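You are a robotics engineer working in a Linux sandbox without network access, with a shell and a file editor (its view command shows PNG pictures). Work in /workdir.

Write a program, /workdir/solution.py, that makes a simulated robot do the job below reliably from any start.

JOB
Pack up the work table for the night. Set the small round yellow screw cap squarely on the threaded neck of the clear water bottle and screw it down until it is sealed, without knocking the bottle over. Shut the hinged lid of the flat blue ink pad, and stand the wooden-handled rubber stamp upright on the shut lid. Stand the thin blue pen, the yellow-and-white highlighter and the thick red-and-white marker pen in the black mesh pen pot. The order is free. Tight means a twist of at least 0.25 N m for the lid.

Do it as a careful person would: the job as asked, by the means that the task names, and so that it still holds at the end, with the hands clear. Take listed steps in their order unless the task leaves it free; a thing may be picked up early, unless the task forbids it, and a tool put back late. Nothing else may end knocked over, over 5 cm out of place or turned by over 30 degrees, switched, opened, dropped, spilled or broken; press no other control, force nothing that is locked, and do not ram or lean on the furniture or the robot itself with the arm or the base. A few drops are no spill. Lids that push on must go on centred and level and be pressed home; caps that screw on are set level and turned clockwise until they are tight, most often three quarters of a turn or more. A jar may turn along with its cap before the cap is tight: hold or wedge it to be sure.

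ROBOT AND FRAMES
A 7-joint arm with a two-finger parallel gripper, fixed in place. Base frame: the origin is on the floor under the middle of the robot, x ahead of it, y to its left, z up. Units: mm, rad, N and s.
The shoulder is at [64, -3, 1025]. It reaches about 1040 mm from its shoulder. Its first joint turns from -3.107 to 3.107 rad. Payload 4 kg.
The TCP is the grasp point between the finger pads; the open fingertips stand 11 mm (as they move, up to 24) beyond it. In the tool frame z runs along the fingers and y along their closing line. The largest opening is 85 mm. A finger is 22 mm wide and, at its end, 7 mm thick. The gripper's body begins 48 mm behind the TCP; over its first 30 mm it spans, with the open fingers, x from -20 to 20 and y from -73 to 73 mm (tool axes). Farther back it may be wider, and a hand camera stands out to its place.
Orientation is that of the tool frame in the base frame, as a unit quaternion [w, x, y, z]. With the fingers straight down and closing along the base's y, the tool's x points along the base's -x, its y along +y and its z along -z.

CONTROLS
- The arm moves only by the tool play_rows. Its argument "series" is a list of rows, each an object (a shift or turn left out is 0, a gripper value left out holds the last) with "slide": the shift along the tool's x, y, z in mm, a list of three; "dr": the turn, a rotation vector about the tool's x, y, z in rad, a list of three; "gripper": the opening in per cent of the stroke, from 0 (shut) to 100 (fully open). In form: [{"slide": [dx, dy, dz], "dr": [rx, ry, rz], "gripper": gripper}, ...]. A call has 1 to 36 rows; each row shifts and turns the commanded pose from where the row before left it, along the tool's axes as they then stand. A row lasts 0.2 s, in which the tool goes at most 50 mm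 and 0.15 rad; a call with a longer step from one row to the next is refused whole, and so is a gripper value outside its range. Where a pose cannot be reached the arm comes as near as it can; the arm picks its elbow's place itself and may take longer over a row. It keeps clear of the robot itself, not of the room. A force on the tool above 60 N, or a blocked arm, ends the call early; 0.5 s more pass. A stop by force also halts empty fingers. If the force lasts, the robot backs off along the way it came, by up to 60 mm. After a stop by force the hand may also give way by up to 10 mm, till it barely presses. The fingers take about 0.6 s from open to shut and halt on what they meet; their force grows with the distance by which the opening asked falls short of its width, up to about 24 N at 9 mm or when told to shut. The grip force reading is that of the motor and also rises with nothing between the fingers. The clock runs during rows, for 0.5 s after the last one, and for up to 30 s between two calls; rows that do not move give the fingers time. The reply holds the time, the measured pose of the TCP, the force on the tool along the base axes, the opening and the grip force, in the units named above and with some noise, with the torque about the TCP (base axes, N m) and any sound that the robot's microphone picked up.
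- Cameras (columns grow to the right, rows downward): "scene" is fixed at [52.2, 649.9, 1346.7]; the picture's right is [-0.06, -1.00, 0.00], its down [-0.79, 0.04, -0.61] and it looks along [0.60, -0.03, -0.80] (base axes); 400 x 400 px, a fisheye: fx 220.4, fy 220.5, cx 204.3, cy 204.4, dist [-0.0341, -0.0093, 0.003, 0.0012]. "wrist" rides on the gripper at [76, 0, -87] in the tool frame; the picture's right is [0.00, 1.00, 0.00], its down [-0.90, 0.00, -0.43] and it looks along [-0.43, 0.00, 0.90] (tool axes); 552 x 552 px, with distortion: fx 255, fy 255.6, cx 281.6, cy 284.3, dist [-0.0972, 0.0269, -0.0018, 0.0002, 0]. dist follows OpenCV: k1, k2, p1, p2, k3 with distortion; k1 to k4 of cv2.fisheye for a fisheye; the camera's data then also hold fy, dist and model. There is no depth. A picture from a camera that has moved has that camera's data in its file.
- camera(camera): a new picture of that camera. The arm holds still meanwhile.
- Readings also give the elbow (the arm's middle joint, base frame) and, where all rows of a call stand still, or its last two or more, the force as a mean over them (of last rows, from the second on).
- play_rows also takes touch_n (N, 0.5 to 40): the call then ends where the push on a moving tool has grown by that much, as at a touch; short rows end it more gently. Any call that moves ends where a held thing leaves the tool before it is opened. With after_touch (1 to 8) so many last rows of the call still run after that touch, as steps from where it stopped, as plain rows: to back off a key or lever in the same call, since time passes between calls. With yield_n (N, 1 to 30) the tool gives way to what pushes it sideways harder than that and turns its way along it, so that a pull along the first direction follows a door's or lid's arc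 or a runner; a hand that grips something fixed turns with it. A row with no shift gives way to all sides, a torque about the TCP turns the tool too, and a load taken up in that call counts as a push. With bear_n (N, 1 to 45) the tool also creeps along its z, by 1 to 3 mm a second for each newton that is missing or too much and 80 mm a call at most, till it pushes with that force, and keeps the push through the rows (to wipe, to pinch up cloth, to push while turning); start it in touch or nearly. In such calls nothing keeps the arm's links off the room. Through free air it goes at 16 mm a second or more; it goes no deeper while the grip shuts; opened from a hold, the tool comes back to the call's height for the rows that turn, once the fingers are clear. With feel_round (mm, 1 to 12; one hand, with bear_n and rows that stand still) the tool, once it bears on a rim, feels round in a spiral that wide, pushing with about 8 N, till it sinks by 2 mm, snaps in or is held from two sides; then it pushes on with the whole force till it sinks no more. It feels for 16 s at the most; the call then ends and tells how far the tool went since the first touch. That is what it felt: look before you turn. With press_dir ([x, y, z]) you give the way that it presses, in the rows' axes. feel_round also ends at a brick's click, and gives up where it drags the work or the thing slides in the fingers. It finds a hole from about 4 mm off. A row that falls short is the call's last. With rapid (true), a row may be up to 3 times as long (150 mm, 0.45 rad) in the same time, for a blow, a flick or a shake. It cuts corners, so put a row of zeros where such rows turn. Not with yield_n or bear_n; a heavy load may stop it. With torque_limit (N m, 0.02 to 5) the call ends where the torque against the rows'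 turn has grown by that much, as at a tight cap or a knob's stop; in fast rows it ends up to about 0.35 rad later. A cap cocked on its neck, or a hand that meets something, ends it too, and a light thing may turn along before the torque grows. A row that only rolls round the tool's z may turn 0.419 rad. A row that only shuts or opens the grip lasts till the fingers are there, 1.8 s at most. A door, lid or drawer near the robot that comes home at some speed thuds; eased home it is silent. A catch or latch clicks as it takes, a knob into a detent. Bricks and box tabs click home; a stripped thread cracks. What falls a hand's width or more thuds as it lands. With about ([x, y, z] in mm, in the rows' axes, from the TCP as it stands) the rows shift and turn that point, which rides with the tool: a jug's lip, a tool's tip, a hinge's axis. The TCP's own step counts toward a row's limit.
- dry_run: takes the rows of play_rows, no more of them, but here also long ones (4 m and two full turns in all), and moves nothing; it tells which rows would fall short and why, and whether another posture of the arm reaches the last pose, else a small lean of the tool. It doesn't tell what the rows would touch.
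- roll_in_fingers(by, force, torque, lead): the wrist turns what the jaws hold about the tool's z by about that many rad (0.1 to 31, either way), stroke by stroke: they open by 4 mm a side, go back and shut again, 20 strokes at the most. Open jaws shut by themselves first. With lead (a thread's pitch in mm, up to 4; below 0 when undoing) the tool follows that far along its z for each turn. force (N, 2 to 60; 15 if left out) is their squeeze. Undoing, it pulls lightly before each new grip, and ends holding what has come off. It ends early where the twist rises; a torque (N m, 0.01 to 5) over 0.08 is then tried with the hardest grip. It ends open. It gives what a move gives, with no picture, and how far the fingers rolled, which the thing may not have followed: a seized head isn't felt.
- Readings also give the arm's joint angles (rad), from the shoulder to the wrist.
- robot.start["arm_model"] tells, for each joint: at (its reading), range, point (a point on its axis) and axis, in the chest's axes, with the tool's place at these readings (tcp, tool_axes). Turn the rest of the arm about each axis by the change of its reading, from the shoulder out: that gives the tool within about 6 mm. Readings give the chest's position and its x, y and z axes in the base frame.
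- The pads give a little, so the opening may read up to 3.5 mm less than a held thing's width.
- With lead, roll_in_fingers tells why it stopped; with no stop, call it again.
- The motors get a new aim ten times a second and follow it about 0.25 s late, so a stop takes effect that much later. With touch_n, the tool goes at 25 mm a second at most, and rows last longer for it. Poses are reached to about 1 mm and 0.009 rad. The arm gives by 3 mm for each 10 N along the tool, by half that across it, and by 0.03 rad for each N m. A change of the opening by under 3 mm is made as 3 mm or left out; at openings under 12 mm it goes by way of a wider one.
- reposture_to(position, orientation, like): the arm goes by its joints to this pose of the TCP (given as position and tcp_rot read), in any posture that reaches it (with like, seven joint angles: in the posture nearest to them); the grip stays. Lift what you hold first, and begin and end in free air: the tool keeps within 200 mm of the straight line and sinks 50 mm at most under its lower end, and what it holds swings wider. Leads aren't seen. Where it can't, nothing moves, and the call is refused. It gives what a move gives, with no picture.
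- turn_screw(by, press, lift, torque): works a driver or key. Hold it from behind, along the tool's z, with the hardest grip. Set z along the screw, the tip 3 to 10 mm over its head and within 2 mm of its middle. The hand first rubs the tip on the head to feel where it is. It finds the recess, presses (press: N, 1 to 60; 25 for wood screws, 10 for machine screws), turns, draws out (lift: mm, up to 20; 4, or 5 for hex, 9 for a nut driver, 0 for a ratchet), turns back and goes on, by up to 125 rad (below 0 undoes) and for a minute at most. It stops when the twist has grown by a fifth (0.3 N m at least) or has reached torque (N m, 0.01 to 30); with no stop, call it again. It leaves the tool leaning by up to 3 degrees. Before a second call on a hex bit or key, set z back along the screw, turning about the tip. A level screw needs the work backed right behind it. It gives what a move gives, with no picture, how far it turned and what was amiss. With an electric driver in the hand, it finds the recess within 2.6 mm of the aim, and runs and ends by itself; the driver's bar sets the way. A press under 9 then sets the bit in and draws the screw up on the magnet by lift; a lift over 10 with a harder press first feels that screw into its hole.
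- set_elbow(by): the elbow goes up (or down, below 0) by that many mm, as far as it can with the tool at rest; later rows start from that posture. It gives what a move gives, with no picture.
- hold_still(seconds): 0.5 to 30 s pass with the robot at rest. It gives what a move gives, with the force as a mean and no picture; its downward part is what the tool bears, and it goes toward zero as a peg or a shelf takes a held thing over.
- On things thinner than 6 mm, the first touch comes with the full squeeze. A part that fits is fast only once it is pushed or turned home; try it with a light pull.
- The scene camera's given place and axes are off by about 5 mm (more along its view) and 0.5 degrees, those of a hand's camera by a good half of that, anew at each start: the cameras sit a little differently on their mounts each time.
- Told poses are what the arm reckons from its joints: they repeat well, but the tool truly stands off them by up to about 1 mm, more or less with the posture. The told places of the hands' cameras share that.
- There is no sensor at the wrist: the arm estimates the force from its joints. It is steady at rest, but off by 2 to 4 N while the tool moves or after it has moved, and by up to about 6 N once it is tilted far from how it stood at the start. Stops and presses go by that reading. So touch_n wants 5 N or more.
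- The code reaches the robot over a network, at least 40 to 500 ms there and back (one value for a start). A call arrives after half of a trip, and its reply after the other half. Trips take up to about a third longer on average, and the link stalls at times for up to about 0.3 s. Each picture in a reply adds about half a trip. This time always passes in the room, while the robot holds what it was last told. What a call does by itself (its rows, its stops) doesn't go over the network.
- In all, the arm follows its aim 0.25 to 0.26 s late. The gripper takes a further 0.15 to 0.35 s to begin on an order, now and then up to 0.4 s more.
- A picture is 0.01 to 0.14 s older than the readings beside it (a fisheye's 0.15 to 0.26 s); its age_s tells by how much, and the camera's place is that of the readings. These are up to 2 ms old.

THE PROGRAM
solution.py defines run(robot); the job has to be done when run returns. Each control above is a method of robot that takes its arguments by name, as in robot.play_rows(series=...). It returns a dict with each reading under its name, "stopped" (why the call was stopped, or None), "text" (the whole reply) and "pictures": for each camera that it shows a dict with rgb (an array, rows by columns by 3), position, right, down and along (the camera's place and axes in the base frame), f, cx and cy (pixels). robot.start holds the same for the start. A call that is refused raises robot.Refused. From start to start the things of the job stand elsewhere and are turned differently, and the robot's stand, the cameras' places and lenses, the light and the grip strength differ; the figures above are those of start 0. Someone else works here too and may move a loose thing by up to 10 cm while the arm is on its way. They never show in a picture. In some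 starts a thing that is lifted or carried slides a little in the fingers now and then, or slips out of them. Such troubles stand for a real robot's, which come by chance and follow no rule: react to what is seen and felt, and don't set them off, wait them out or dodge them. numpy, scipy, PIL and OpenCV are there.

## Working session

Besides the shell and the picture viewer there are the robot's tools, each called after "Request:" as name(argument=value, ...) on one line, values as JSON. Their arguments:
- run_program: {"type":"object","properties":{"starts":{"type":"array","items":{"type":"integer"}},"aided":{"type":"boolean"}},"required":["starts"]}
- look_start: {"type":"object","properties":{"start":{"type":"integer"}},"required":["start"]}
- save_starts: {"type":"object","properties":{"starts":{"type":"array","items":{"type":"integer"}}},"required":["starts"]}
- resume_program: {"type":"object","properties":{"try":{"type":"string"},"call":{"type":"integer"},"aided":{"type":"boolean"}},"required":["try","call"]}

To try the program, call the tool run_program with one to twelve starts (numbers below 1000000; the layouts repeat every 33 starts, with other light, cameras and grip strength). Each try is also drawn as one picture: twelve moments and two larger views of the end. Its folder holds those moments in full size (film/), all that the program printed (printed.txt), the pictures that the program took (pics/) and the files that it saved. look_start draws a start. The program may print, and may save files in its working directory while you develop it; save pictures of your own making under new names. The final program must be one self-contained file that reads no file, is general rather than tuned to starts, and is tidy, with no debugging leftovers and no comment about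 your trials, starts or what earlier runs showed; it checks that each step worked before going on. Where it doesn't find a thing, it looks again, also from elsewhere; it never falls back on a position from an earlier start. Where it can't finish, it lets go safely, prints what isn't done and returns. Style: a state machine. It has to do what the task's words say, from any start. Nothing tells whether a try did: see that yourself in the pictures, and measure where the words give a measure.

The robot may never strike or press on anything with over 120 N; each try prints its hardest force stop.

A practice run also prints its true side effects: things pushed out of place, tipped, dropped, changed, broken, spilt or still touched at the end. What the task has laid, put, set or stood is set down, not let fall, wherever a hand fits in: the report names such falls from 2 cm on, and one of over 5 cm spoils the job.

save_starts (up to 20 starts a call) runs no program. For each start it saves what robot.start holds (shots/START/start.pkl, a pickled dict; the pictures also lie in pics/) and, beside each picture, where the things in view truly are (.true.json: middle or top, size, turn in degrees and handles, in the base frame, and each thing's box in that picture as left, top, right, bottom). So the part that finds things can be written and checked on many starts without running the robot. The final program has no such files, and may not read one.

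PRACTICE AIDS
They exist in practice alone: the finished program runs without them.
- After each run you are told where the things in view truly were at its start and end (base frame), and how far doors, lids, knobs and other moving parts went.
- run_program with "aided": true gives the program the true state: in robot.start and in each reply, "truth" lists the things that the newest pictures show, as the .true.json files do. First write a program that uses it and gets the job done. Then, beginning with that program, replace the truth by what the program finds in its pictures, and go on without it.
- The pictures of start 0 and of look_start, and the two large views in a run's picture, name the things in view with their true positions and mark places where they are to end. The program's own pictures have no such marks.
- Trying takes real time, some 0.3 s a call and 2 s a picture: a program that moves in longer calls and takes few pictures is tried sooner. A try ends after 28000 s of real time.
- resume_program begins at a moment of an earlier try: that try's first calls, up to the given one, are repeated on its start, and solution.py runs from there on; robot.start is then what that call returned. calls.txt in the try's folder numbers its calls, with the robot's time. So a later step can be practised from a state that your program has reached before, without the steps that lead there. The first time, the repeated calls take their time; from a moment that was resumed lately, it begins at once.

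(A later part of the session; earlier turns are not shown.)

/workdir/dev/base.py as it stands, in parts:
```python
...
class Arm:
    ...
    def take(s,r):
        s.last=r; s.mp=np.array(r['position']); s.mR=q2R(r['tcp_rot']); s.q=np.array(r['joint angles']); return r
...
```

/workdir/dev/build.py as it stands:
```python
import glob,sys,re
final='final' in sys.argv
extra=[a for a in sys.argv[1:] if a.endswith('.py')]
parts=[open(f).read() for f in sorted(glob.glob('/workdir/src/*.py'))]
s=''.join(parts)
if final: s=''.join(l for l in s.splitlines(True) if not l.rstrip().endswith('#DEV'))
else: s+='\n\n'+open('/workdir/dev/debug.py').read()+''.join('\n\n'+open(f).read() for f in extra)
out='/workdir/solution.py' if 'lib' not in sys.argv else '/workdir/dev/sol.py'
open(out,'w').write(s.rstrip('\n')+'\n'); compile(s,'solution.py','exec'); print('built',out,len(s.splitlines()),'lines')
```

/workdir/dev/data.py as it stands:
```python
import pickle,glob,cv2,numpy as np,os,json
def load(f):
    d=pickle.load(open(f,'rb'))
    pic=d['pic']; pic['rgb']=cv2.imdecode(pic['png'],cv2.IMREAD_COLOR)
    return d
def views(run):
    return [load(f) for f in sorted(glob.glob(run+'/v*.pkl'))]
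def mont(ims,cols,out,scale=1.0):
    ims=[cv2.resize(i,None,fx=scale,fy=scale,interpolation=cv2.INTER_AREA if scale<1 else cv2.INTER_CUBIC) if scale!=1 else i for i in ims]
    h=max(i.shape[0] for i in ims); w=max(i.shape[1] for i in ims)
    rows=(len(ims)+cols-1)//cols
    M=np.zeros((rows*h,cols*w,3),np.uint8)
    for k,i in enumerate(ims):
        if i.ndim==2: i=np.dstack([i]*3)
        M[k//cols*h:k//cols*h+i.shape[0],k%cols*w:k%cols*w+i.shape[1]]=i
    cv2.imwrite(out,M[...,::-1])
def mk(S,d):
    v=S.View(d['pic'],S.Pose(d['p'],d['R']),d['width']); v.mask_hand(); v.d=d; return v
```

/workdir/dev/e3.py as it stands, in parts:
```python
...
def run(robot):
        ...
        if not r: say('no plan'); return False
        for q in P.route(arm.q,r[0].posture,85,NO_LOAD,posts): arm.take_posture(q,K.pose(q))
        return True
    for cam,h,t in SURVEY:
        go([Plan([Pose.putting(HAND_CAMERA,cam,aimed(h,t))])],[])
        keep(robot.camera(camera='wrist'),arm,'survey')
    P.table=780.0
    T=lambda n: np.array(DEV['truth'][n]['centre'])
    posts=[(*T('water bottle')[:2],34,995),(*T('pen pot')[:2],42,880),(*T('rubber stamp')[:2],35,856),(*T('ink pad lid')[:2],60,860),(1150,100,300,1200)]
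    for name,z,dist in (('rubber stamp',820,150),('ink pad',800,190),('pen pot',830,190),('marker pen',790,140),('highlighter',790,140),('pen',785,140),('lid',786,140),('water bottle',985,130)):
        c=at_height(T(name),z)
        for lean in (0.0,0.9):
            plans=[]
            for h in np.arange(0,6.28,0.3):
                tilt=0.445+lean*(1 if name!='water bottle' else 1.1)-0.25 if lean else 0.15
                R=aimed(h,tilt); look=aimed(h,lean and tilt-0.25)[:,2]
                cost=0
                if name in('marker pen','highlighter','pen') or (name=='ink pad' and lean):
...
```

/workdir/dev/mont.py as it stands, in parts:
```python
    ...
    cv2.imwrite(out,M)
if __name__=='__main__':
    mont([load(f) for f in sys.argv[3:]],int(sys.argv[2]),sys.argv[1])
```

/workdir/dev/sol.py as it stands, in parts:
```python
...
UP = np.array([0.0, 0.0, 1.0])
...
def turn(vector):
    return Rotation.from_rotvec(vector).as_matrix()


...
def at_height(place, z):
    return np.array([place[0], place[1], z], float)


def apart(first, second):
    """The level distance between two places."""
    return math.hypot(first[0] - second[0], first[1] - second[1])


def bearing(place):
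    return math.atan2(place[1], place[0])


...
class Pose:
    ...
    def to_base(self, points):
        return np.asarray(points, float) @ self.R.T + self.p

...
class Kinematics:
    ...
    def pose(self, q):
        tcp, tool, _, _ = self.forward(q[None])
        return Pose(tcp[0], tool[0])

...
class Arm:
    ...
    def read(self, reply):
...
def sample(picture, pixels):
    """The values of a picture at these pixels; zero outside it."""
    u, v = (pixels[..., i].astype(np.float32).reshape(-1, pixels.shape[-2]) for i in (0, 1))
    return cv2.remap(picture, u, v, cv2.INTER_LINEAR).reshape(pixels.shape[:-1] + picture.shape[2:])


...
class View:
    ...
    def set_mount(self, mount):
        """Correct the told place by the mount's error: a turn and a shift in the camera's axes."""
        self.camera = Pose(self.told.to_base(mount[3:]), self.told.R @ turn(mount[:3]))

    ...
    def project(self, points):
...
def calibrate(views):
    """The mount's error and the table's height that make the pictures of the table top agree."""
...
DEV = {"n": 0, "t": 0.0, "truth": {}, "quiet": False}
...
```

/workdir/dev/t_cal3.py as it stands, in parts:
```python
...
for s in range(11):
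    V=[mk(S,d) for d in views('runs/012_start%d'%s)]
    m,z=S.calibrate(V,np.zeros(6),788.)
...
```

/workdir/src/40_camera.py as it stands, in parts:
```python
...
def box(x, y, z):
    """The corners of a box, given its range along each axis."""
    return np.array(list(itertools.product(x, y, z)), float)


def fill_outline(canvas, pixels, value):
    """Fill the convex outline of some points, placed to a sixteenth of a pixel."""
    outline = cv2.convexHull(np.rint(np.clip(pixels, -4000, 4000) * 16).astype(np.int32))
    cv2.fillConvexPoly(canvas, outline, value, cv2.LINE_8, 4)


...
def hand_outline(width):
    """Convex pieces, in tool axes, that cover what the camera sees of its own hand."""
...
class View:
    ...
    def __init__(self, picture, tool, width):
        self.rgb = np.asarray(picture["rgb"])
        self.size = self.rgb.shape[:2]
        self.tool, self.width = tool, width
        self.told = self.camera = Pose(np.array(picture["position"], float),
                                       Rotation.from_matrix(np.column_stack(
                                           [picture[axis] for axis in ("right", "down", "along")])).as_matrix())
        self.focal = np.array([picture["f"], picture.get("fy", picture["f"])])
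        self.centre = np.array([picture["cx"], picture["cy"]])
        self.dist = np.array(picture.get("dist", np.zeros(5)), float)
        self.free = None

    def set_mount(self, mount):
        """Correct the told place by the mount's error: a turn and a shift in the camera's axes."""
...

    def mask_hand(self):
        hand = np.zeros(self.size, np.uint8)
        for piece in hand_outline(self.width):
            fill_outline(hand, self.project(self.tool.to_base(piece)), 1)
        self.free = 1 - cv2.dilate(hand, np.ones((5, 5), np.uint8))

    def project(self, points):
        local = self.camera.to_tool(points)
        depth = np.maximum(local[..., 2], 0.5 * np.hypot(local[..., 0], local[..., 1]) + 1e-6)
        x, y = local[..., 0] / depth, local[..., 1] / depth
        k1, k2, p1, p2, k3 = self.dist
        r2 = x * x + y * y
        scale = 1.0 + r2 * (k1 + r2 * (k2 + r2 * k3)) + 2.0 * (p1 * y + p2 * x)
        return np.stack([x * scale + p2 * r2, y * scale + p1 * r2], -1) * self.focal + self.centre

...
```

View /tmp/m.png

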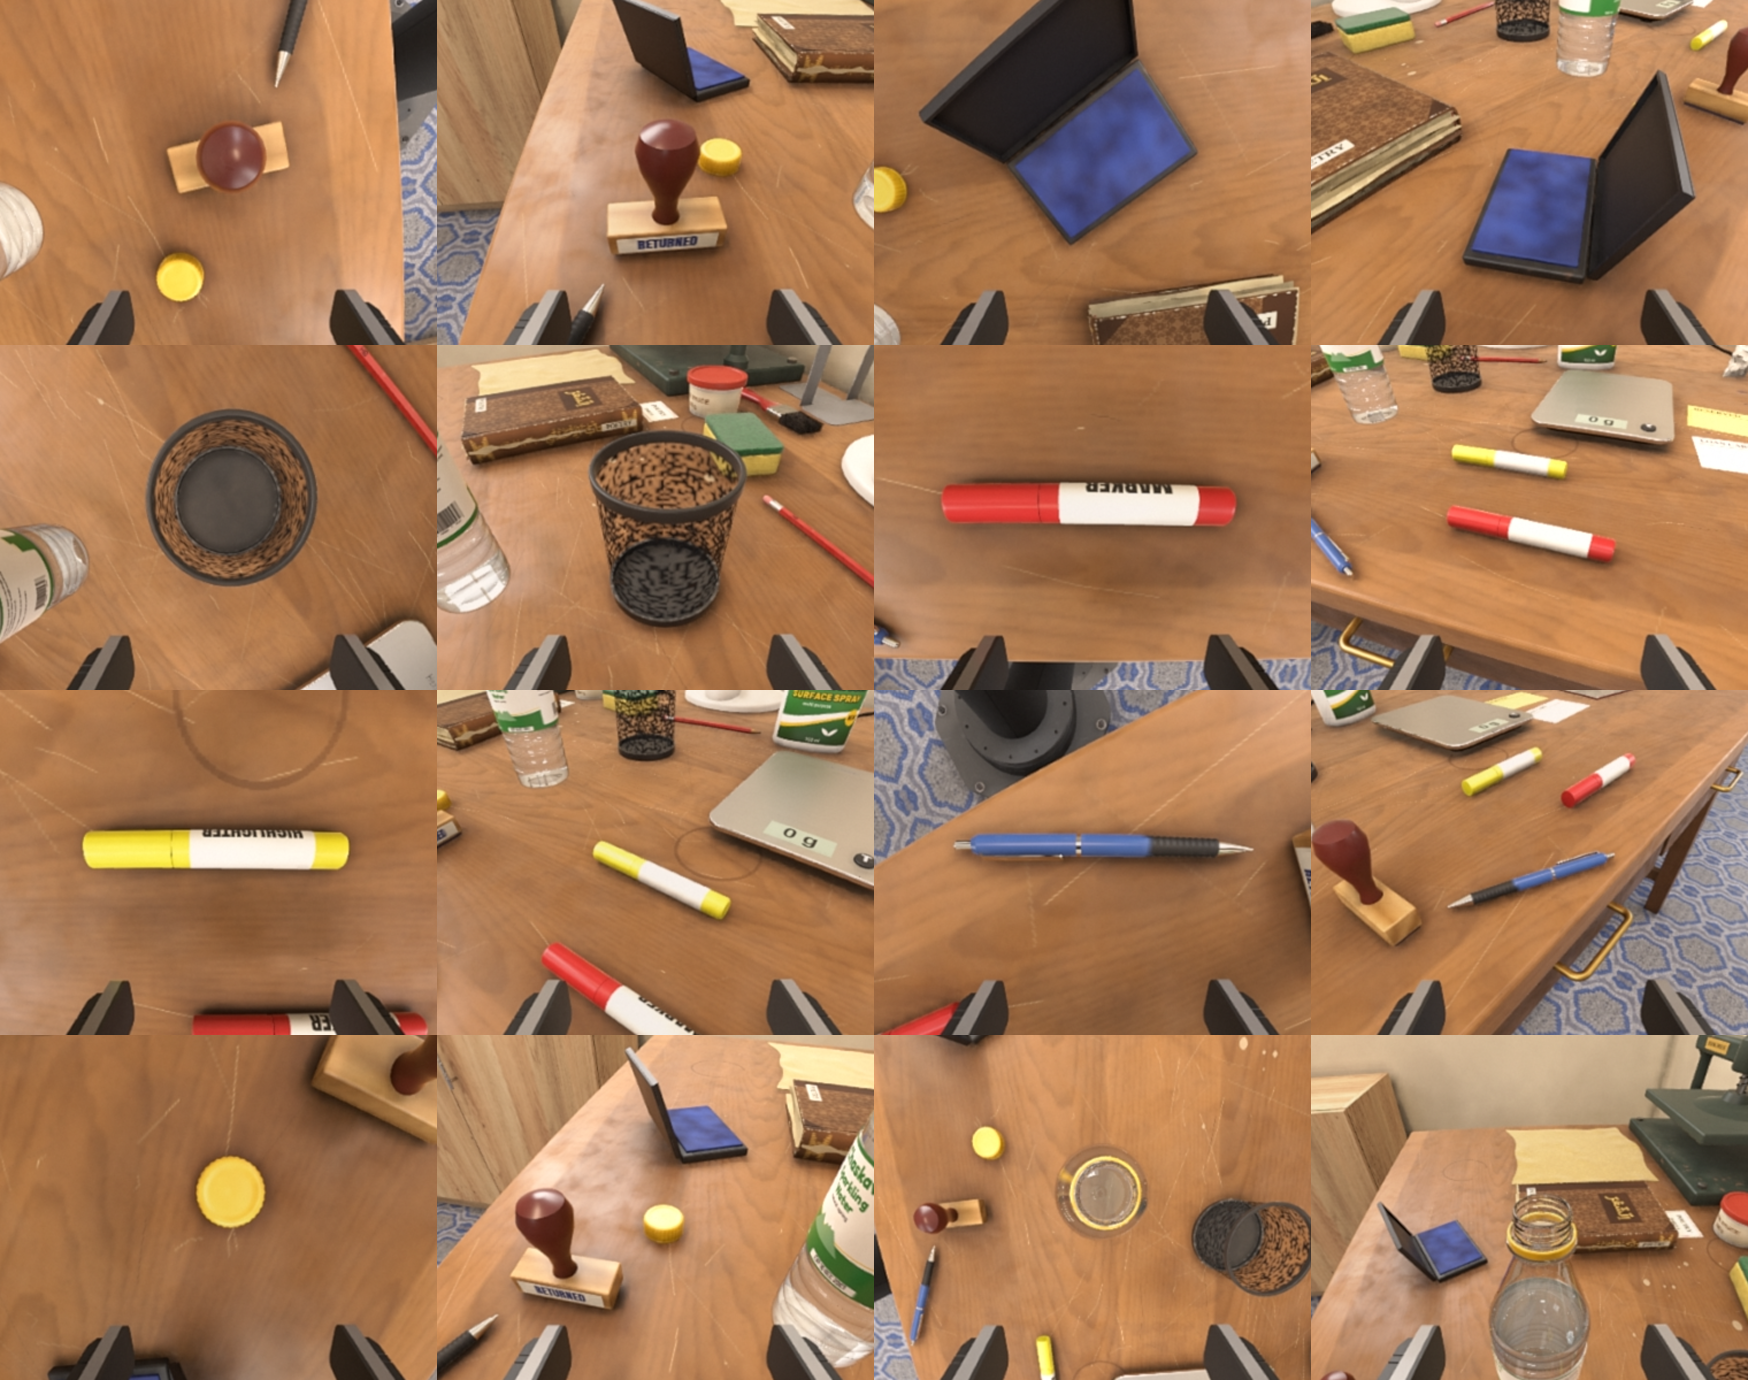

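```bash
cd /workdir && cat > dev/t_geo.py <<'EOF'
import sys; sys.path.insert(0,'dev')
from data import *; import sol as S
V=[mk(S,d) for d in views('runs/013_start43')]
m,z=S.calibrate(V[:6]); m[5]+=z-780
for v in V: v.set_mount(m)
T=V[-1].d['truth']; C=V[6:]
def rect(v,o,a,b,ra,rb,k=4):
    u,w=np.meshgrid(np.arange(ra[0],ra[1],1/k),np.arange(rb[1],rb[0],-1/k))
    P=np.array(o)+u[...,None]*a+w[...,None]*b
    im=S.sample(v.rgb,v.project(P)).copy()
    for x in range(int(np.ceil(ra[0]/10))*10,ra[1],10):
        X=int((x-ra[0])*k); im[::4,X]=(0,255,255) if x else (0,255,0); cv2.putText(im,str(x),(X-10,10),0,.33,(255,255,255))
    for y in range(int(np.ceil(rb[0]/10))*10+10*(rb[0]%10==0),rb[1],10):
        Y=int((rb[1]-y)*k); im[Y,::4]=(0,255,255) if y else (0,255,0); cv2.putText(im,str(y),(0,Y),0,.33,(255,255,255))
    return im
L=S.level; rad=np.radians; U=S.UP
ims=[]
c=lambda n,z:S.at_height(T[n]['centre'],z)
a=[rect(C[6],c('marker pen',789),L(np.pi/2),L(np.pi),(-80,85),(-16,18)),rect(C[8],c('highlighter',788.5),L(np.pi/2),L(np.pi),(-80,85),(-16,18)),rect(C[10],c('pen',785),L(rad(64)),L(rad(154)),(-80,85),(-16,18))]
ims.append(np.vstack(a))
ims.append(rect(C[2],c('ink pad',790),L(rad(118)),L(rad(208)),(-80,85),(-48,54)))
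def side(v,n,r,h,k=4):
    o=c(n,780); b=S.bearing(o-v.camera.p); return rect(v,o,L(b-np.pi/2),U,(-r,r),h,k)
ims.append(np.hstack([side(C[1],'rubber stamp',42,(-12,90)),rect(C[0],c('rubber stamp',848),L(0),L(np.pi/2),(-40,41),(-51,51))]))
ims.append(np.hstack([rect(C[4],c('pen pot',877),L(0),L(np.pi/2),(-42,42),(-51,51)),rect(C[4],c('pen pot',787),L(0),L(np.pi/2),(-40,41),(-51,51))]))
ims.append(np.hstack([side(C[15],'water bottle',20,(176,227),8),rect(C[14],c('water bottle',985),L(0),L(np.pi/2),(-21,21),(-25,26),8)]))
ims.append(rect(C[3],c('ink pad',780)+55*L(rad(118))*np.sign((C[3].camera.p-c('ink pad',780))@L(rad(118))),L(rad(208)),U,(-60,105),(-12,90)))
mont(ims,2,'/tmp/m.png',1.2)
EOF
python3 dev/t_geo.py
```

```text
[0] calib 1336 [-0.21,-0.09,0.07] [-3.88,1.14,-2.36] 781.90
```

View /tmp/m.png

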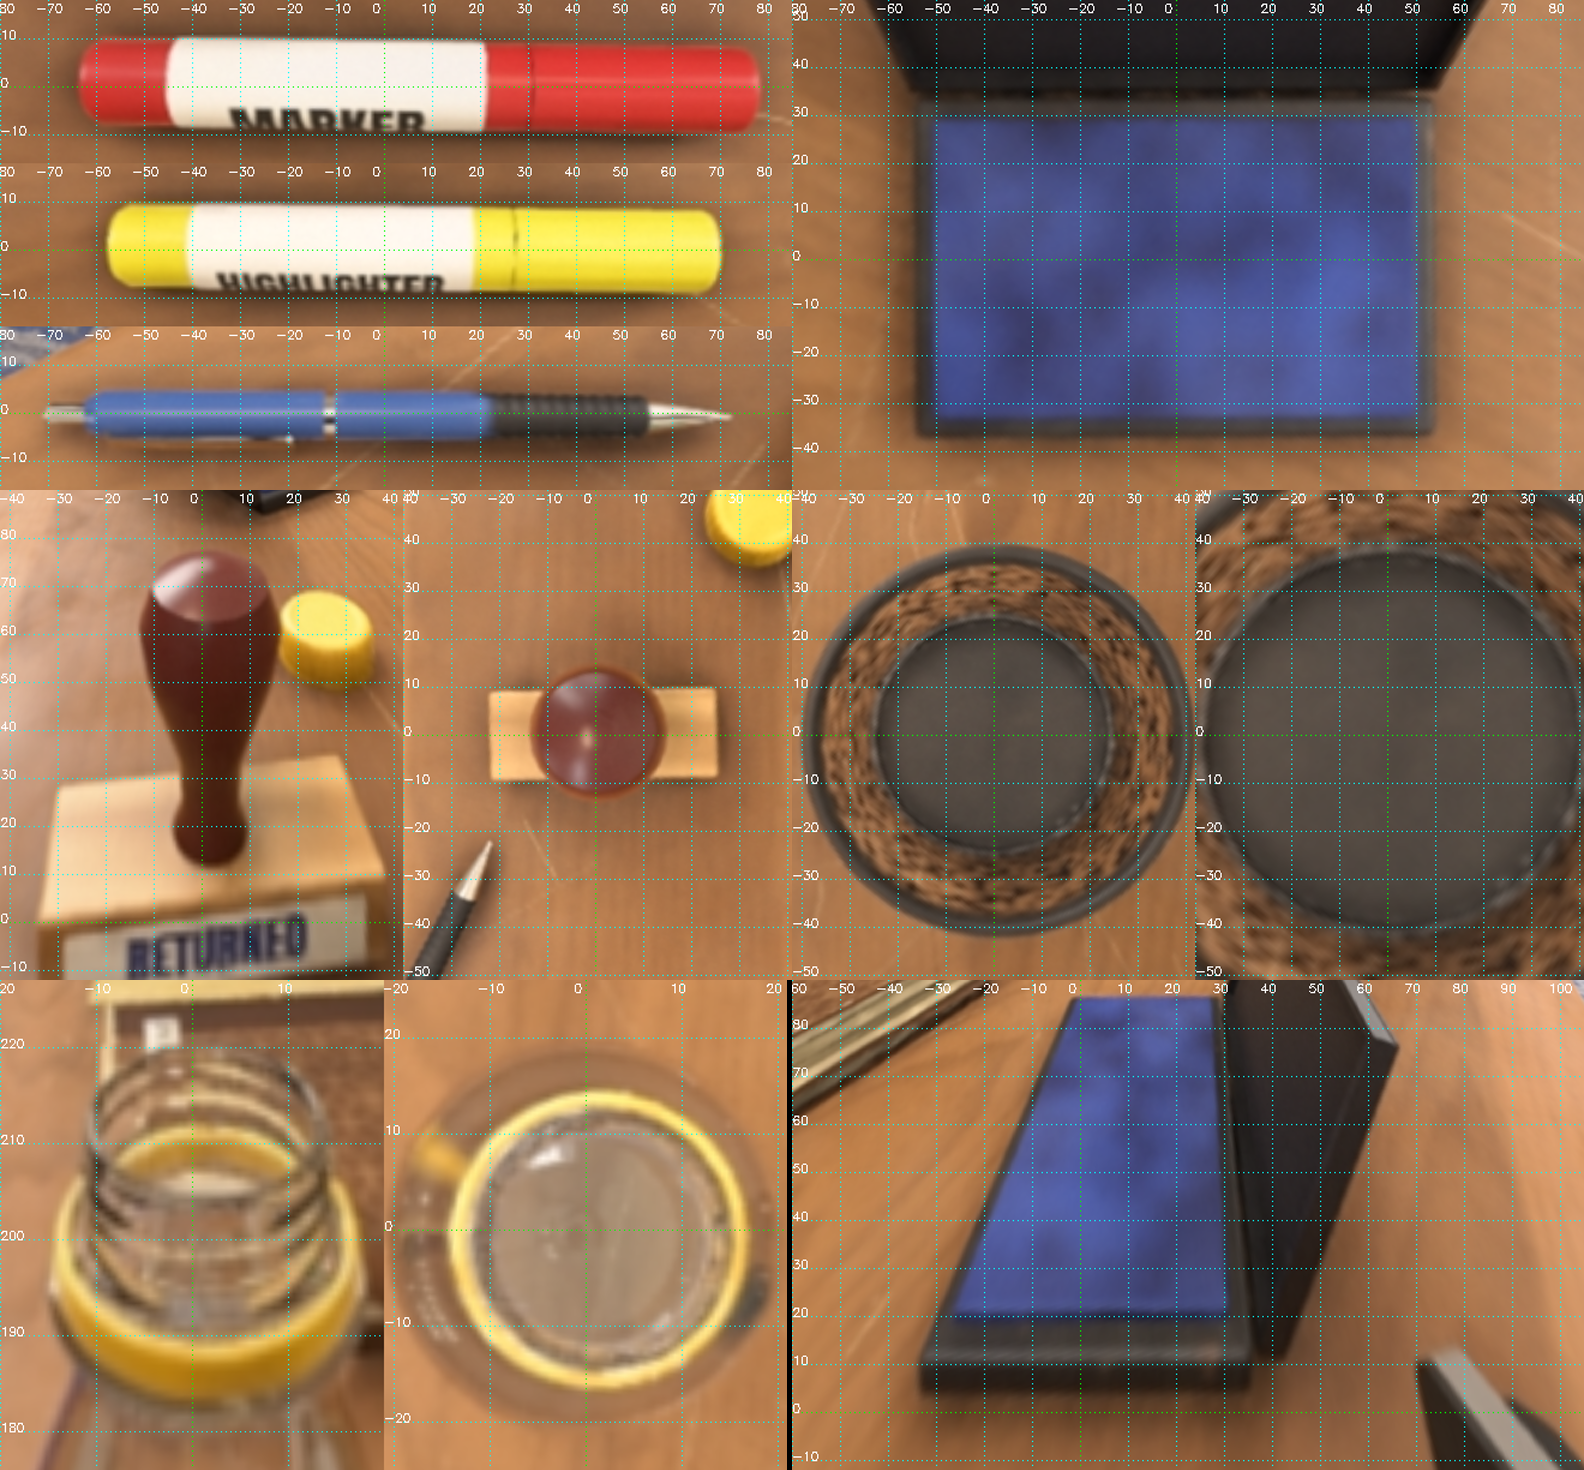

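```bash
cd /workdir
cat > dev/t_col.py <<'EOF'
import sys,pickle; sys.path.insert(0,'dev')
from data import *; import sol as S
S.DEV['quiet']=True
import glob
def calibrated(run):
    V=[mk(S,d) for d in views(run)]
    f=run+'/mount.npy'
    if os.path.exists(f): m=np.load(f)
    else:
        m,z=S.calibrate(V[:6]); m[5]+=z-780; np.save(f,m)
    for v in V: v.set_mount(m)
    return V
if __name__=='__main__':
    L=S.level; rad=np.radians; U=S.UP
    out={}
    for run in ['runs/012_start%d'%s for s in range(11)]+['runs/013_start43']:
        V=calibrated(run); T=V[-1].d['truth']; c=lambda n,z:S.at_height(T[n]['centre'],z)
        rng=np.random.default_rng(0)
        def patch(o,a,ra,rb,n=12): return o+rng.uniform(*ra,(n,1))*L(a)+rng.uniform(*rb,(n,1))*L(a+np.pi/2)
        P={'cap':patch(c('lid',790),0,(-8,8),(-8,8)),'hi':patch(c('highlighter',789),np.pi/2,(25,62),(-5,5)),'mk':patch(c('marker pen',789),np.pi/2,(27,70),(-5,5)),
           'white':patch(c('marker pen',789),np.pi/2,(-38,15),(0,5)),'pen':patch(c('pen',785),rad(T['pen']['yaw']),(-55,15),(-2.5,2.5)),'grip':patch(c('pen',785),rad(T['pen']['yaw']),(27,50),(-2.5,2.5)),
           'felt':patch(c('ink pad',790),rad(T['ink pad']['yaw']),(-45,45),(-26,-5)),'lid':patch(c('ink pad lid',822),rad(T['ink pad']['yaw']),(-45,45),(-2,0)),
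           'knob':patch(c('rubber stamp',842),0,(-6,6),(-6,6)),'potfloor':patch(c('pen pot',787),0,(-24,24),(-24,24)),
           'block':patch(c('rubber stamp',798),rad(T['rubber stamp']['yaw']),(15,28),(-8,8)),
           'ring':np.array([c('water bottle',976.5)+15.4*L(a) for a in rng.uniform(0,6.3,12)]),
           'wood':patch(np.array([560,150,780.]),0,(-150,100),(-200,400),60)}
        if 'poetry book cover' in T: P['book']=patch(c('poetry book cover',811),0,(-80,0),(-50,50))
        line=[]
        for k,v in enumerate(V):
            rgb=v.rgb[::4,::4][v.free[::4,::4]>0].astype(float)+8
            f=np.log(rgb); f=np.c_[f[:,0]-f[:,1],f[:,2]-f[:,1],f[:,1]]
            m=np.median(f,0)
            for _ in range(8):
                w=np.exp(-(((f-m)/[.12,.12,.4])**2).sum(1)/2); m=w@f/w.sum()
            if k<6 or k%3==0: line.append('%.2f,%.2f,%d'%(m[0],m[1],np.exp(m[2])-8))
            for n,p in P.items():
                px=v.project(p); ok=S.sample(v.free,px)>0
                g=np.log(S.sample(v.rgb,px)[ok].astype(float)+8)
                if len(g): out.setdefault(n,[]).append(np.c_[np.c_[g[:,0]-g[:,1],g[:,2]-g[:,1],g[:,1]]-m,np.full(len(g),k>=6),np.exp(g)-8])
        print(run[-7:],' '.join(line))
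    out={n:np.vstack(a) for n,a in out.items()}; pickle.dump(out,open('/tmp/col.pkl','wb'))
    im=np.full((800,1600,3),255,np.uint8)
    cols=[(255,200,0),(150,200,0),(255,0,0),(160,160,160),(0,150,255),(0,90,90),(0,0,255),(0,0,0),(130,0,60),(90,90,140),(255,150,150),(255,0,255),(200,120,50),(0,170,0)]
    for (n,a),col,k in zip(out.items(),cols,range(20)):
        cv2.putText(im,n,(5,15+15*k),0,.5,col,2)
        for r in a[:900]:
            cv2.circle(im,(int(350+r[0]*330),int(400-r[1]*260)),2,col,-1); cv2.circle(im,(int(1150+r[0]*330),int(250-r[2]*260)),2,col,-1)
    for t in np.arange(-1.5,1.6,.5):
        for x0 in (350,1150): im[::5,int(x0+t*330)%1600]=0
        im[int(400-t*260),:800:5]=0; im[min(799,max(0,int(250-t*260))),800::5]=0
    mont([im],1,'/tmp/m.png')
EOF
python3 dev/t_col.py
```

```text
_start0 0.37,-0.42,131 0.36,-0.41,127 0.34,-0.40,134 0.36,-0.41,122 0.36,-0.42,113 0.36,-0.40,123
_start1 0.31,-0.39,125 0.30,-0.38,127 0.28,-0.36,137 0.31,-0.38,128 0.30,-0.37,123 0.31,-0.37,128
_start2 0.31,-0.38,116 0.30,-0.38,115 0.28,-0.36,132 0.30,-0.37,113 0.30,-0.37,103 0.30,-0.36,123
_start3 0.33,-0.40,140 0.31,-0.39,167 0.30,-0.38,149 0.33,-0.39,132 0.32,-0.38,140 0.33,-0.39,138
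_start4 0.31,-0.38,156 0.31,-0.37,149 0.30,-0.37,143 0.31,-0.37,125 0.31,-0.38,128 0.31,-0.35,141
_start5 0.29,-0.37,126 0.29,-0.37,135 0.27,-0.36,125 0.29,-0.36,117 0.29,-0.38,123 0.28,-0.35,136
_start6 0.35,-0.41,136 0.35,-0.40,129 0.33,-0.40,129 0.35,-0.40,129 0.34,-0.39,129 0.35,-0.39,124
_start7 0.31,-0.38,118 0.30,-0.37,128 0.28,-0.36,126 0.30,-0.36,118 0.31,-0.37,110 0.31,-0.37,119
_start8 0.35,-0.41,123 0.34,-0.40,129 0.32,-0.40,125 0.34,-0.40,123 0.34,-0.40,117 0.34,-0.40,121
_start9 0.33,-0.38,119 0.32,-0.38,131 0.30,-0.36,120 0.32,-0.37,119 0.32,-0.38,123 0.32,-0.37,115
start10 0.33,-0.39,142 0.32,-0.38,131 0.31,-0.37,152 0.33,-0.38,126 0.32,-0.38,146 0.33,-0.38,135
start43 0.36,-0.42,119 0.34,-0.41,126 0.33,-0.40,126 0.35,-0.41,124 0.35,-0.41,114 0.35,-0.41,118 0.35,-0.42,128 0.34,-0.39,123 0.36,-0.40,113 0.34,-0.39,119 0.36,-0.42,108 0.17,-0.22,165
```

View /tmp/m.png

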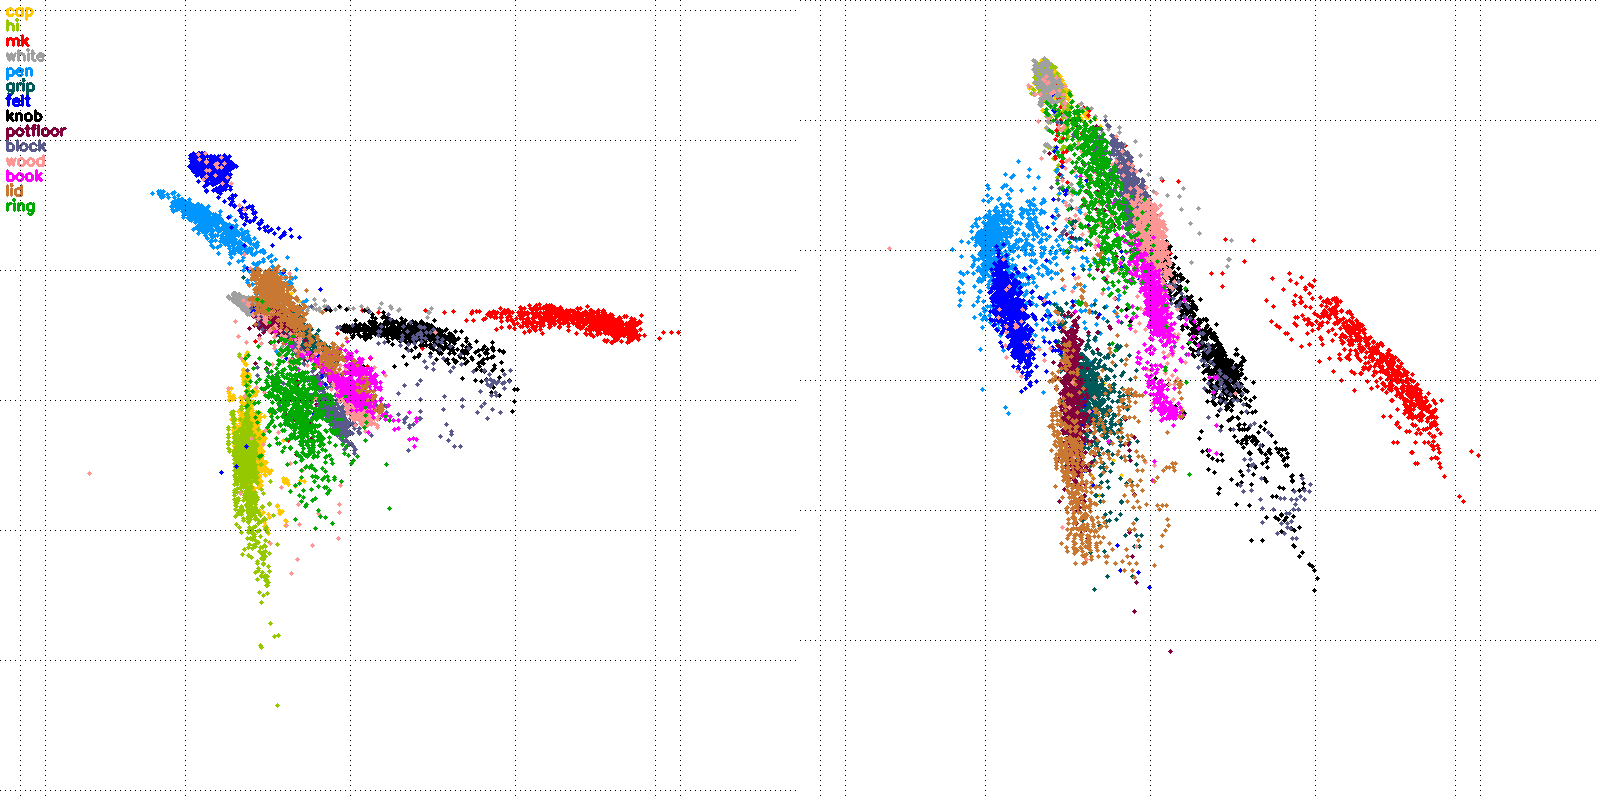

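```bash
cd /workdir && cat > src/50_things.py <<'EOF'
# ---------------------------------------------------------------------------- the things

def circle(radius, z, corners=20):
    angles = np.linspace(0.0, 2 * math.pi, corners, endpoint=False)
    return np.column_stack([radius * np.cos(angles), radius * np.sin(angles), np.full(corners, z)])


def turned(*profile):
    """A convex round body about z, from (height, radius) pairs."""
    return np.vstack([circle(radius, z) for z, radius in profile])


def rod(start, end, radius):
    """A round body along x."""
    return turned((start, radius), (end, radius))[:, [2, 0, 1]]


def hoop(inner, outer, bottom, top):
    """A ring about z, as convex pieces."""
    corners = np.stack([circle(radius, z) for radius in (inner, outer) for z in (bottom, top)], 1)
    return list(np.hstack([corners, np.roll(corners, 1, 0)]))


@dataclass(frozen=True, eq=False)
class Thing:
    """A thing's shape, as (colour, convex piece) pairs in its own axes, and how it rests on the table."""
    name: str
    pieces: list
    radius: float
    height: float
    landmark: float
    rest: float = 0.0
    headings: int = 1

    def at(self, pose):
        return [(colour, pose.to_base(piece)) for colour, piece in self.pieces]


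def pen(name, length, radius, bands):
    return Thing(name, [(colour, rod(start, end, radius)) for colour, start, end in bands],
                 radius=length / 2, height=2 * radius, landmark=radius, rest=radius, headings=36)


CAP = Thing("cap", [("yellow", turned((0.0, 16.0), (11.5, 16.0), (13.0, 14.5)))], 16.0, 13.0, landmark=8.0)
BOTTLE = Thing("bottle", [("yellow", piece) for piece in hoop(14.0, 16.3, 193.0, 198.0)], 33.0, 220.0, landmark=196.0)
POT = Thing("pen pot", [("black", turned((0.0, 39.0), (7.0, 39.0)))]
            + [("black", piece) for piece in hoop(36.0, 40.5, 93.0, 98.0)], 41.0, 98.0, landmark=5.0)
STAMP = Thing("stamp", [("maroon", turned((20.0, 6.5), (40.0, 6.5))),
                        ("maroon", turned((38.0, 6.5), (52.0, 11.5), (63.0, 13.6), (70.0, 12.0), (75.0, 6.0)))],
              37.0, 75.0, landmark=62.0)
PAD = Thing("ink pad", [("black", box((-55.0, 55.0), (-36.0, 36.0), (0.0, 8.0))),
                        ("blue", box((-50.3, 50.3), (-31.0, 31.0), (10.0,)))], 66.0, 14.0, landmark=9.0, headings=36)
HIGHLIGHTER = pen("highlighter", 121.0, 8.5, [("yellow", -60.5, -46.0), ("white", -46.0, 12.0), ("yellow", 12.0, 60.5)])
MARKER = pen("marker pen", 134.0, 9.0, [("red", -67.0, -51.0), ("white", -51.0, 13.0), ("red", 13.0, 67.0)])
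THIN_PEN = pen("thin pen", 142.0, 5.0, [("blue", -62.0, 22.0), ("black", 22.0, 54.0)])
PENS = (HIGHLIGHTER, MARKER, THIN_PEN)

HINGE = np.array([0.0, 36.0, 9.0])
LID_REACH = 72.0
LID_THICKNESS = 5.0


def lid_point(angle, along, off):
    """A point of the pad's lid, opened by angle: so far from the hinge, and so far off its inner face."""
    return HINGE + np.stack([0.0 * along, -along, off], -1) @ turn([-angle, 0.0, 0.0]).T


def pad_with_lid(angle):
    corners = box((-55.0, 55.0), (0.0, LID_REACH), (0.0, LID_THICKNESS))
    lid = lid_point(angle, corners[:, 1], corners[:, 2]) + corners * (1.0, 0.0, 0.0)
    return replace(PAD, pieces=PAD.pieces + [("black", lid)])


EOF
cat > src/60_finding.py <<'EOF'
# ---------------------------------------------------------------------------- finding things

COLOURS = ("yellow", "red", "maroon", "blue", "black", "white")
MAP_STEP = 2.0


def colour_evidence(view):
    """For each colour, how surely each pixel shows it: from -1 to 1, and 0 where the hand hides it."""
    red, green, blue = np.moveaxis(np.log(view.rgb.astype(np.float32) + 8.0), 2, 0)
    warm, cool = red - green, blue - green
    tint = warm + 0.83 * cool
    wood = (warm > 0.2) & (np.abs(tint) < 0.1) & (view.free > 0)
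    light = green - np.median(np.r_[green[wood], [math.log(135.0)] * 2000])
    tests = {"yellow": [(-tint - 0.12) / 0.07],
             "red": [(tint - 0.5) / 0.2],
             "maroon": [(tint - 0.16) / 0.08, (0.8 - tint) / 0.15],
             "blue": [(cool - warm - 0.15) / 0.15],
             "black": [(-light - 0.18) / 0.12, (0.25 - warm) / 0.08, (0.3 + warm - cool) / 0.1],
             "white": [(light - 0.2) / 0.1, (cool + 0.18) / 0.08, (0.2 - warm) / 0.1]}
    return [(np.clip(np.min(tests[colour], 0), -1.0, 1.0) * view.free).astype(np.float32) for colour in COLOURS]


def paint(size, pieces, pixels, depths):
    """A map of which colour (counted from 1) each pixel should show; near pieces hide far ones."""
    canvas = np.zeros(size, np.uint8)
    for i in np.argsort(depths)[::-1]:
        fill_outline(canvas, pixels[i], COLOURS.index(pieces[i][0]) + 1)
    return canvas


class Window:
    """The part of a view round a thing, scaled to a handy size, to compare shapes with."""

    def __init__(self, view, pieces):
        self.view = view
        points = np.vstack([piece for _, piece in pieces])
        pixels = view.project(points)
        per_mm = view.focal[0] / np.linalg.norm(points.mean(0) - view.camera.p)
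        self.corner = pixels.min(0) - 14.0 * per_mm
        span = pixels.max(0) + 14.0 * per_mm - self.corner
        self.zoom = math.sqrt(20000.0 / span.prod())
        self.rim = max(3, round(5.0 * per_mm * self.zoom))
        columns, rows = np.meshgrid(*(np.arange(length * self.zoom) for length in span))
        grid = np.dstack([columns, rows]) / self.zoom + self.corner
        self.free = sample(view.free, grid) > 0
        self.evidence = np.stack([np.zeros(self.free.shape)] + [sample(layer, grid) for layer in view.evidence])
        self.index = np.arange(self.free.size).reshape(self.free.shape)

    def paint(self, pieces):
        points = np.vstack([piece for _, piece in pieces])
        starts = np.cumsum([0] + [len(piece) for _, piece in pieces])
        pixels = np.split((self.view.project(points) - self.corner) * self.zoom, starts[1:-1])
        middles = np.add.reduceat(points, starts[:-1]) / np.diff(starts)[:, None]
        return paint(self.free.shape, pieces, pixels, np.linalg.norm(middles - self.view.camera.p, axis=1))

    def support(self, pieces):
        """The number of the picture's pixels that speak for this shape, less those against it."""
        return self.evidence.take(self.paint(pieces) * np.int64(self.free.size) + self.index).sum() / self.zoom ** 2

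    def in_sight(self, pieces):
        painted = self.paint(pieces) > 0
        return (painted & self.free).sum() / max(painted.sum(), 1)

    def agreement(self, pieces):
        """Near 1 where each part shows its colour and the main colour ends at the outline."""
        painted = self.paint(pieces)
        shown = {layer: (painted == layer) & self.free for layer in np.unique(painted[self.free]) if layer}
        if not shown:
            return 0.0
        around = cv2.distanceTransform((painted == 0).astype(np.uint8), cv2.DIST_L2, 3)
        around = (around > 0.3 * self.rim) & (around < 1.3 * self.rim) & self.free
        inside = [(self.evidence[layer][where].mean() + 1.0) / 2 for layer, where in shown.items()]
        main = COLOURS.index(pieces[0][0]) + 1
        outside = (self.evidence[main][around].mean() + 1.0) / 2 if around.any() else 0.0
        return float(np.prod(inside) ** (1.0 / len(inside)) - outside)


def fit(views, shape, start, steps, least_in_sight=0.5, stiffness=0.0):
    """The numbers near start for which shape(numbers) suits the views best, and how well (0 to 1)."""
    start, steps = np.asarray(start, float), np.asarray(steps, float)
    windows = [window for window in (Window(view, shape(start)) for view in views)
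               if window.in_sight(shape(start)) > least_in_sight]
    if not windows:
        return start, 0.0

    def cost(change):
        pieces = shape(start + change * steps)
        return stiffness * (change @ change) - sum(window.support(pieces) for window in windows)

    change = np.zeros(len(start))
    for size in (1.0, -0.3):
        simplex = change + np.vstack([np.zeros(len(start)), size * np.eye(len(start))])
        change = minimize(cost, change, method="Nelder-Mead",
                          options={"initial_simplex": simplex, "xatol": 0.02, "fatol": np.inf}).x
    best = start + change * steps
    agreements = sorted(window.agreement(shape(best)) for window in windows)
    return best, float(np.mean(agreements[len(agreements) // 2:]))


def template(thing, heading):
    """Weights for each colour's map that pick out the thing as seen from straight above."""
    pieces = thing.at(Pose(np.zeros(3), turn(heading * UP)))
    half = math.ceil((thing.radius + 12.0) / MAP_STEP)
    painted = paint((2 * half + 1,) * 2, pieces, [piece[:, :2] / MAP_STEP + half for _, piece in pieces],
                    [-piece[:, 2].max() for _, piece in pieces])
    around = cv2.dilate(painted, np.ones((9, 9), np.uint8)) > cv2.dilate(painted, np.ones((3, 3), np.uint8))
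    around &= painted == 0
    layers = [layer for layer in np.unique(painted) if layer]
    return {layer - 1: ((painted == layer) / np.sum(painted == layer) - around / around.sum()) / len(layers)
            for layer in layers}


def likely_places(thing, views, table, middle, reach, count=4):
    """Places (x, y, heading) within reach of middle where the views, seen from above, look like the thing."""
    offsets = np.arange(-reach - thing.radius, reach + thing.radius, MAP_STEP)
    x, y = np.meshgrid(middle[0] + offsets, middle[1] + offsets)
    pixels = [view.project(np.dstack([x, y, np.full(x.shape, table + thing.landmark)])) for view in views]
    seen = sum(sample(view.free, at).astype(np.float32) for view, at in zip(views, pixels))
    maps = {layer: sum(sample(view.evidence[layer] + view.free, at) for view, at in zip(views, pixels)) / (seen + 0.5)
            for layer in template(thing, 0.0)}
    headings = np.linspace(0.0, 2 * math.pi, thing.headings, endpoint=False)
    scores = np.stack([sum(cv2.filter2D(maps[layer], -1, weights) for layer, weights in template(thing, heading).items())
                       for heading in headings])
    best, places = np.where(np.hypot(x - middle[0], y - middle[1]) < reach, scores.max(0), 0.0), []
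    while len(places) < count and best.max() > 0.12:
        i = np.unravel_index(np.argmax(best), best.shape)
        places.append((x[i], y[i], headings[np.argmax(scores[:, i[0], i[1]])]))
        best[np.hypot(x - x[i], y - y[i]) < 25.0] = 0.0
    return places


@dataclass
class Sighting:
    """Where a thing stands or lies, and how well its shape suits the pictures there."""
    pose: Pose
    agreement: float
    lid: float = 0.0

    @property
    def heading(self):
        return bearing(self.pose.R[:, 0])


def resting(thing, z, x, y, heading=0.0):
    return Pose(np.array([x, y, z + thing.rest]), turn(heading * UP))


def refine(thing, views, z, place):
    """Fit the thing, resting at the height z, to the views, from a place (x, y, heading) near it."""
    if thing is not PAD:
        free = 2 if thing.headings == 1 else 3
        best, agreement = fit(views, lambda at: thing.at(resting(thing, z, *at)), place[:free], (4.0, 4.0, 0.08)[:free])
        return Sighting(resting(thing, z, *best), agreement)
    fits = [fit(views, lambda at: pad_with_lid(at[3]).at(resting(PAD, z, *at[:3])),
                (*place[:2], place[2] + flip, 1.8), (4.0, 4.0, 0.08, 0.25)) for flip in (0.0, math.pi)]
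    best, agreement = max(fits, key=lambda one: one[1])
    return Sighting(resting(PAD, z, *best[:3]), agreement, best[3])


def search(thing, views, z, middle, reach):
    """Sightings of a thing that rests at the height z within reach of middle, the best first."""
    found = [refine(thing, views, z, place) for place in likely_places(thing, views, z, middle, reach)]
    return sorted(found, key=lambda sighting: -sighting.agreement)


EOF
python3 - <<'EOF'
s=open('/workdir/src/40_camera.py').read()
s=s.replace("""        self.free = None

""","""        hand = np.zeros(self.size, np.uint8)
        for piece in hand_outline(width):
            fill_outline(hand, self.project(tool.to_base(piece)), 1)
        self.free = 1 - cv2.dilate(hand, np.ones((5, 5), np.uint8))
        self.evidence = colour_evidence(self)

""")
a=s.index("    def mask_hand"); b=s.index("    def project")
s=s[:a]+s[b:]
s=s.replace("self.tool, self.width = tool, width","self.tool = tool")
open('/workdir/src/40_camera.py','w').write(s)
s=open('/workdir/dev/data.py').read().replace("v.mask_hand(); ","")
open('/workdir/dev/data.py','w').write(s)
EOF
python3 dev/build.py lib
cat > dev/t_find.py <<'EOF'
import sys,time; sys.path.insert(0,'dev')
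from data import *; import sol as S; from t_col import calibrated
NAMES={S.CAP:'lid',S.BOTTLE:'water bottle',S.POT:'pen pot',S.STAMP:'rubber stamp',S.PAD:'ink pad',S.HIGHLIGHTER:'highlighter',S.MARKER:'marker pen',S.THIN_PEN:'pen'}
def true(th,T):
    t=T[NAMES[th]]; c=np.array(t['centre'][:2],float); h=np.radians(t['yaw'])
    if th is S.HIGHLIGHTER: c+=[.3,6.8]; h=np.pi/2
    if th is S.MARKER: c+=[.5,7.5]; h=np.pi/2
    return c,h
if __name__=='__main__':
  for run in sys.argv[1:]:
    V=calibrated(run); T=V[-1].d['truth']; line=[]; t0=time.time()
    for th in NAMES:
        f=S.search(th,V[:6],780.,(600,200),600)
        c,h=true(th,T)
        if not f: line.append(th.name[:4]+' NONE'); continue
        e=f[0].pose.p[:2]-c
        line.append('%s %.2f/%.2f %.1f'%(th.name[:4],f[0].agreement,max([g.agreement for g in f[1:] if S.apart(g.pose.p,f[0].pose.p)>25]+[0]),np.hypot(*e))+(',%.0f°'%np.degrees((f[0].heading-h+np.pi)%(2*np.pi)-np.pi) if th.headings>1 else '')+(' L%.0f'%np.degrees(f[0].lid) if th is S.PAD else ''))
    print(run[-3:],'|'.join(line),'%.0fs'%(time.time()-t0),flush=True)
EOF
python3 dev/t_find.py runs/012_start{0,1,2,3,4,5,6,7,8,9,10}
```

```text
built /workdir/dev/sol.py 836 lines
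rt0 cap 0.93/0.62 1.5|bott 0.62/0.16 0.9|pen  0.78/0.33 1.0|stam 0.90/0.24 1.1|ink  0.81/0.28 1.5,1° L107|high 0.69/0.50 0.6,-0°|mark 0.83/0.53 1.3,-1°|thin 0.56/0.36 1.6,0° 8s
rt1 cap 0.87/0.62 1.6|bott 0.59/0.35 3.1|pen  0.73/0.33 1.3|stam 0.88/0.24 1.3|ink  0.83/0.00 1.5,-0° L112|high 0.71/0.61 2.8,-1°|mark 0.86/0.50 3.3,-2°|thin 0.78/0.49 1.2,-0° 8s
rt2 cap 0.91/0.52 1.7|bott 0.75/0.24 2.0|pen  0.67/0.40 2.1|stam 0.87/0.24 1.7|ink  0.69/0.00 1.3,-0° L112|high 0.72/0.54 2.6,-1°|mark 0.85/0.59 3.6,-1°|thin 0.72/0.49 1.9,-0° 7s
rt3 cap 0.89/0.51 1.5|bott 0.73/0.37 0.6|pen  0.77/0.37 1.1|stam 0.90/0.26 0.9|ink  0.91/0.34 0.6,-0° L111|high 0.77/0.63 2.2,-1°|mark 0.86/0.54 2.2,-1°|thin 0.70/0.40 2.7,-0° 7s
rt4 cap 0.92/0.56 0.4|bott 0.60/0.39 1.4|pen  0.73/0.37 1.6|stam 0.86/0.19 1.2|ink  0.86/0.00 0.4,-0° L109|high 0.67/0.50 2.2,-1°|mark 0.84/0.53 1.9,-1°|thin 0.76/0.42 2.4,0° 8s
rt5 cap 0.89/0.54 1.6|bott 0.60/0.37 0.8|pen  0.67/0.35 1.4|stam 0.85/0.21 2.2|ink  0.85/0.00 1.6,1° L111|high 0.65/0.50 3.5,-1°|mark 0.83/0.53 3.8,-1°|thin 0.79/0.43 2.8,-1° 8s
rt6 cap 0.93/0.52 0.6|bott 0.46/0.35 0.7|pen  0.77/0.35 0.5|stam 0.91/0.22 0.7|ink  0.86/0.00 0.2,-0° L111|high 0.75/0.54 2.0,-1°|mark 0.87/0.63 2.3,-1°|thin 0.66/0.43 2.4,-0° 7s
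rt7 cap 0.87/0.52 0.1|bott 0.72/0.23 0.8|pen  0.73/0.44 0.5|stam 0.84/0.21 0.6|ink  0.89/0.00 0.6,-1° L112|high 0.64/0.51 2.2,-1°|mark 0.83/0.68 2.6,-2°|thin 0.76/0.42 2.3,0° 8s
rt8 cap 0.90/0.51 0.4|bott 0.63/0.28 1.0|pen  0.75/0.34 1.0|stam 0.87/0.18 1.0|ink  0.89/0.39 0.3,-0° L110|high 0.71/0.54 2.4,-0°|mark 0.86/0.56 2.2,-2°|thin 0.70/0.35 1.5,-1° 8s
rt9 cap 0.94/0.49 1.3|bott 0.55/0.27 1.6|pen  0.76/0.32 1.8|stam 0.89/0.22 2.1|ink  0.77/0.00 1.0,-0° L111|high 0.77/0.56 1.1,-1°|mark 0.82/0.55 1.2,-1°|thin 0.76/0.43 2.3,-0° 8s
t10 cap 0.94/0.50 1.3|bott 0.65/0.19 0.5|pen  0.77/0.34 0.7|stam 0.89/0.21 1.4|ink  0.89/0.00 1.1,0° L111|high 0.77/0.57 3.4,-1°|mark 0.86/0.55 3.0,-1°|thin 0.70/0.46 4.7,-1° 8s
```

```bash
cd /workdir && cat > dev/show.py <<'EOF'
import sys; sys.path.insert(0,'dev')
from data import *; import sol as S
PAL=np.array([(255,230,0),(255,0,0),(160,0,120),(0,80,255),(0,0,0),(255,255,255)],float)
def evid(v):
    im=np.full(v.size+(3,),128.)
    for e,c in zip(v.evidence,PAL):
        a=np.clip((e+1)/2,0,1)[...,None]*v.free[...,None]; im=im*(1-a)+a*c
    return im.astype(np.uint8)
def overlay(v,pieces,size=200,ev=False):
    px=v.project(np.vstack([p for _,p in pieces])); c=(px.min(0)+px.max(0))/2; h=(px.max(0)-px.min(0)).max()*.6+10
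    k=size/(2*h); M=np.array([[k,0,-k*(c[0]-h)],[0,k,-k*(c[1]-h)]])
    im=cv2.warpAffine(evid(v) if ev else v.rgb,M,(size,size))
    lab=S.paint((size,size),pieces,[(v.project(p)-c+h)*k for _,p in pieces],[np.linalg.norm(p.mean(0)-v.camera.p) for _,p in pieces])
    im[cv2.morphologyEx(lab,cv2.MORPH_GRADIENT,np.ones((2,2),np.uint8))>0]=(0,255,0)
    return im
EOF
cat > /tmp/a.py <<'EOF'
import sys; sys.path.insert(0,'dev')
from show import *; from t_col import calibrated
ims=[]
V=calibrated('runs/012_start7')
top=[evid(v)[:330] for v in (V[1],V[4])]+[evid(calibrated('runs/012_start3')[1])[:330]]
for th in (S.HIGHLIGHTER,S.MARKER,S.THIN_PEN,S.CAP,S.BOTTLE):
    f=S.search(th,V[:6],780.,(600,200),600)
    for g in f[:4]:
        pcs=th.at(g.pose); v=max(V,key=lambda v:S.Window(v,pcs).in_sight(pcs)-np.linalg.norm(v.camera.p-g.pose.p)/3000)
        for ev in (0,1):
            im=overlay(v,pcs,207,ev); cv2.putText(im,'%s %.2f'%(th.name,g.agreement),(2,12),0,.45,(0,255,255)); ims.append(im)
    while len(ims)%8: ims.append(ims[0]*0)
mont(ims,8,'/tmp/m2.png'); m=cv2.imread('/tmp/m2.png')[...,::-1]
mont([np.vstack([np.hstack(top),m])],1,'/tmp/m.png')
EOF
python3 /tmp/a.py
```

```text
(no output)
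```

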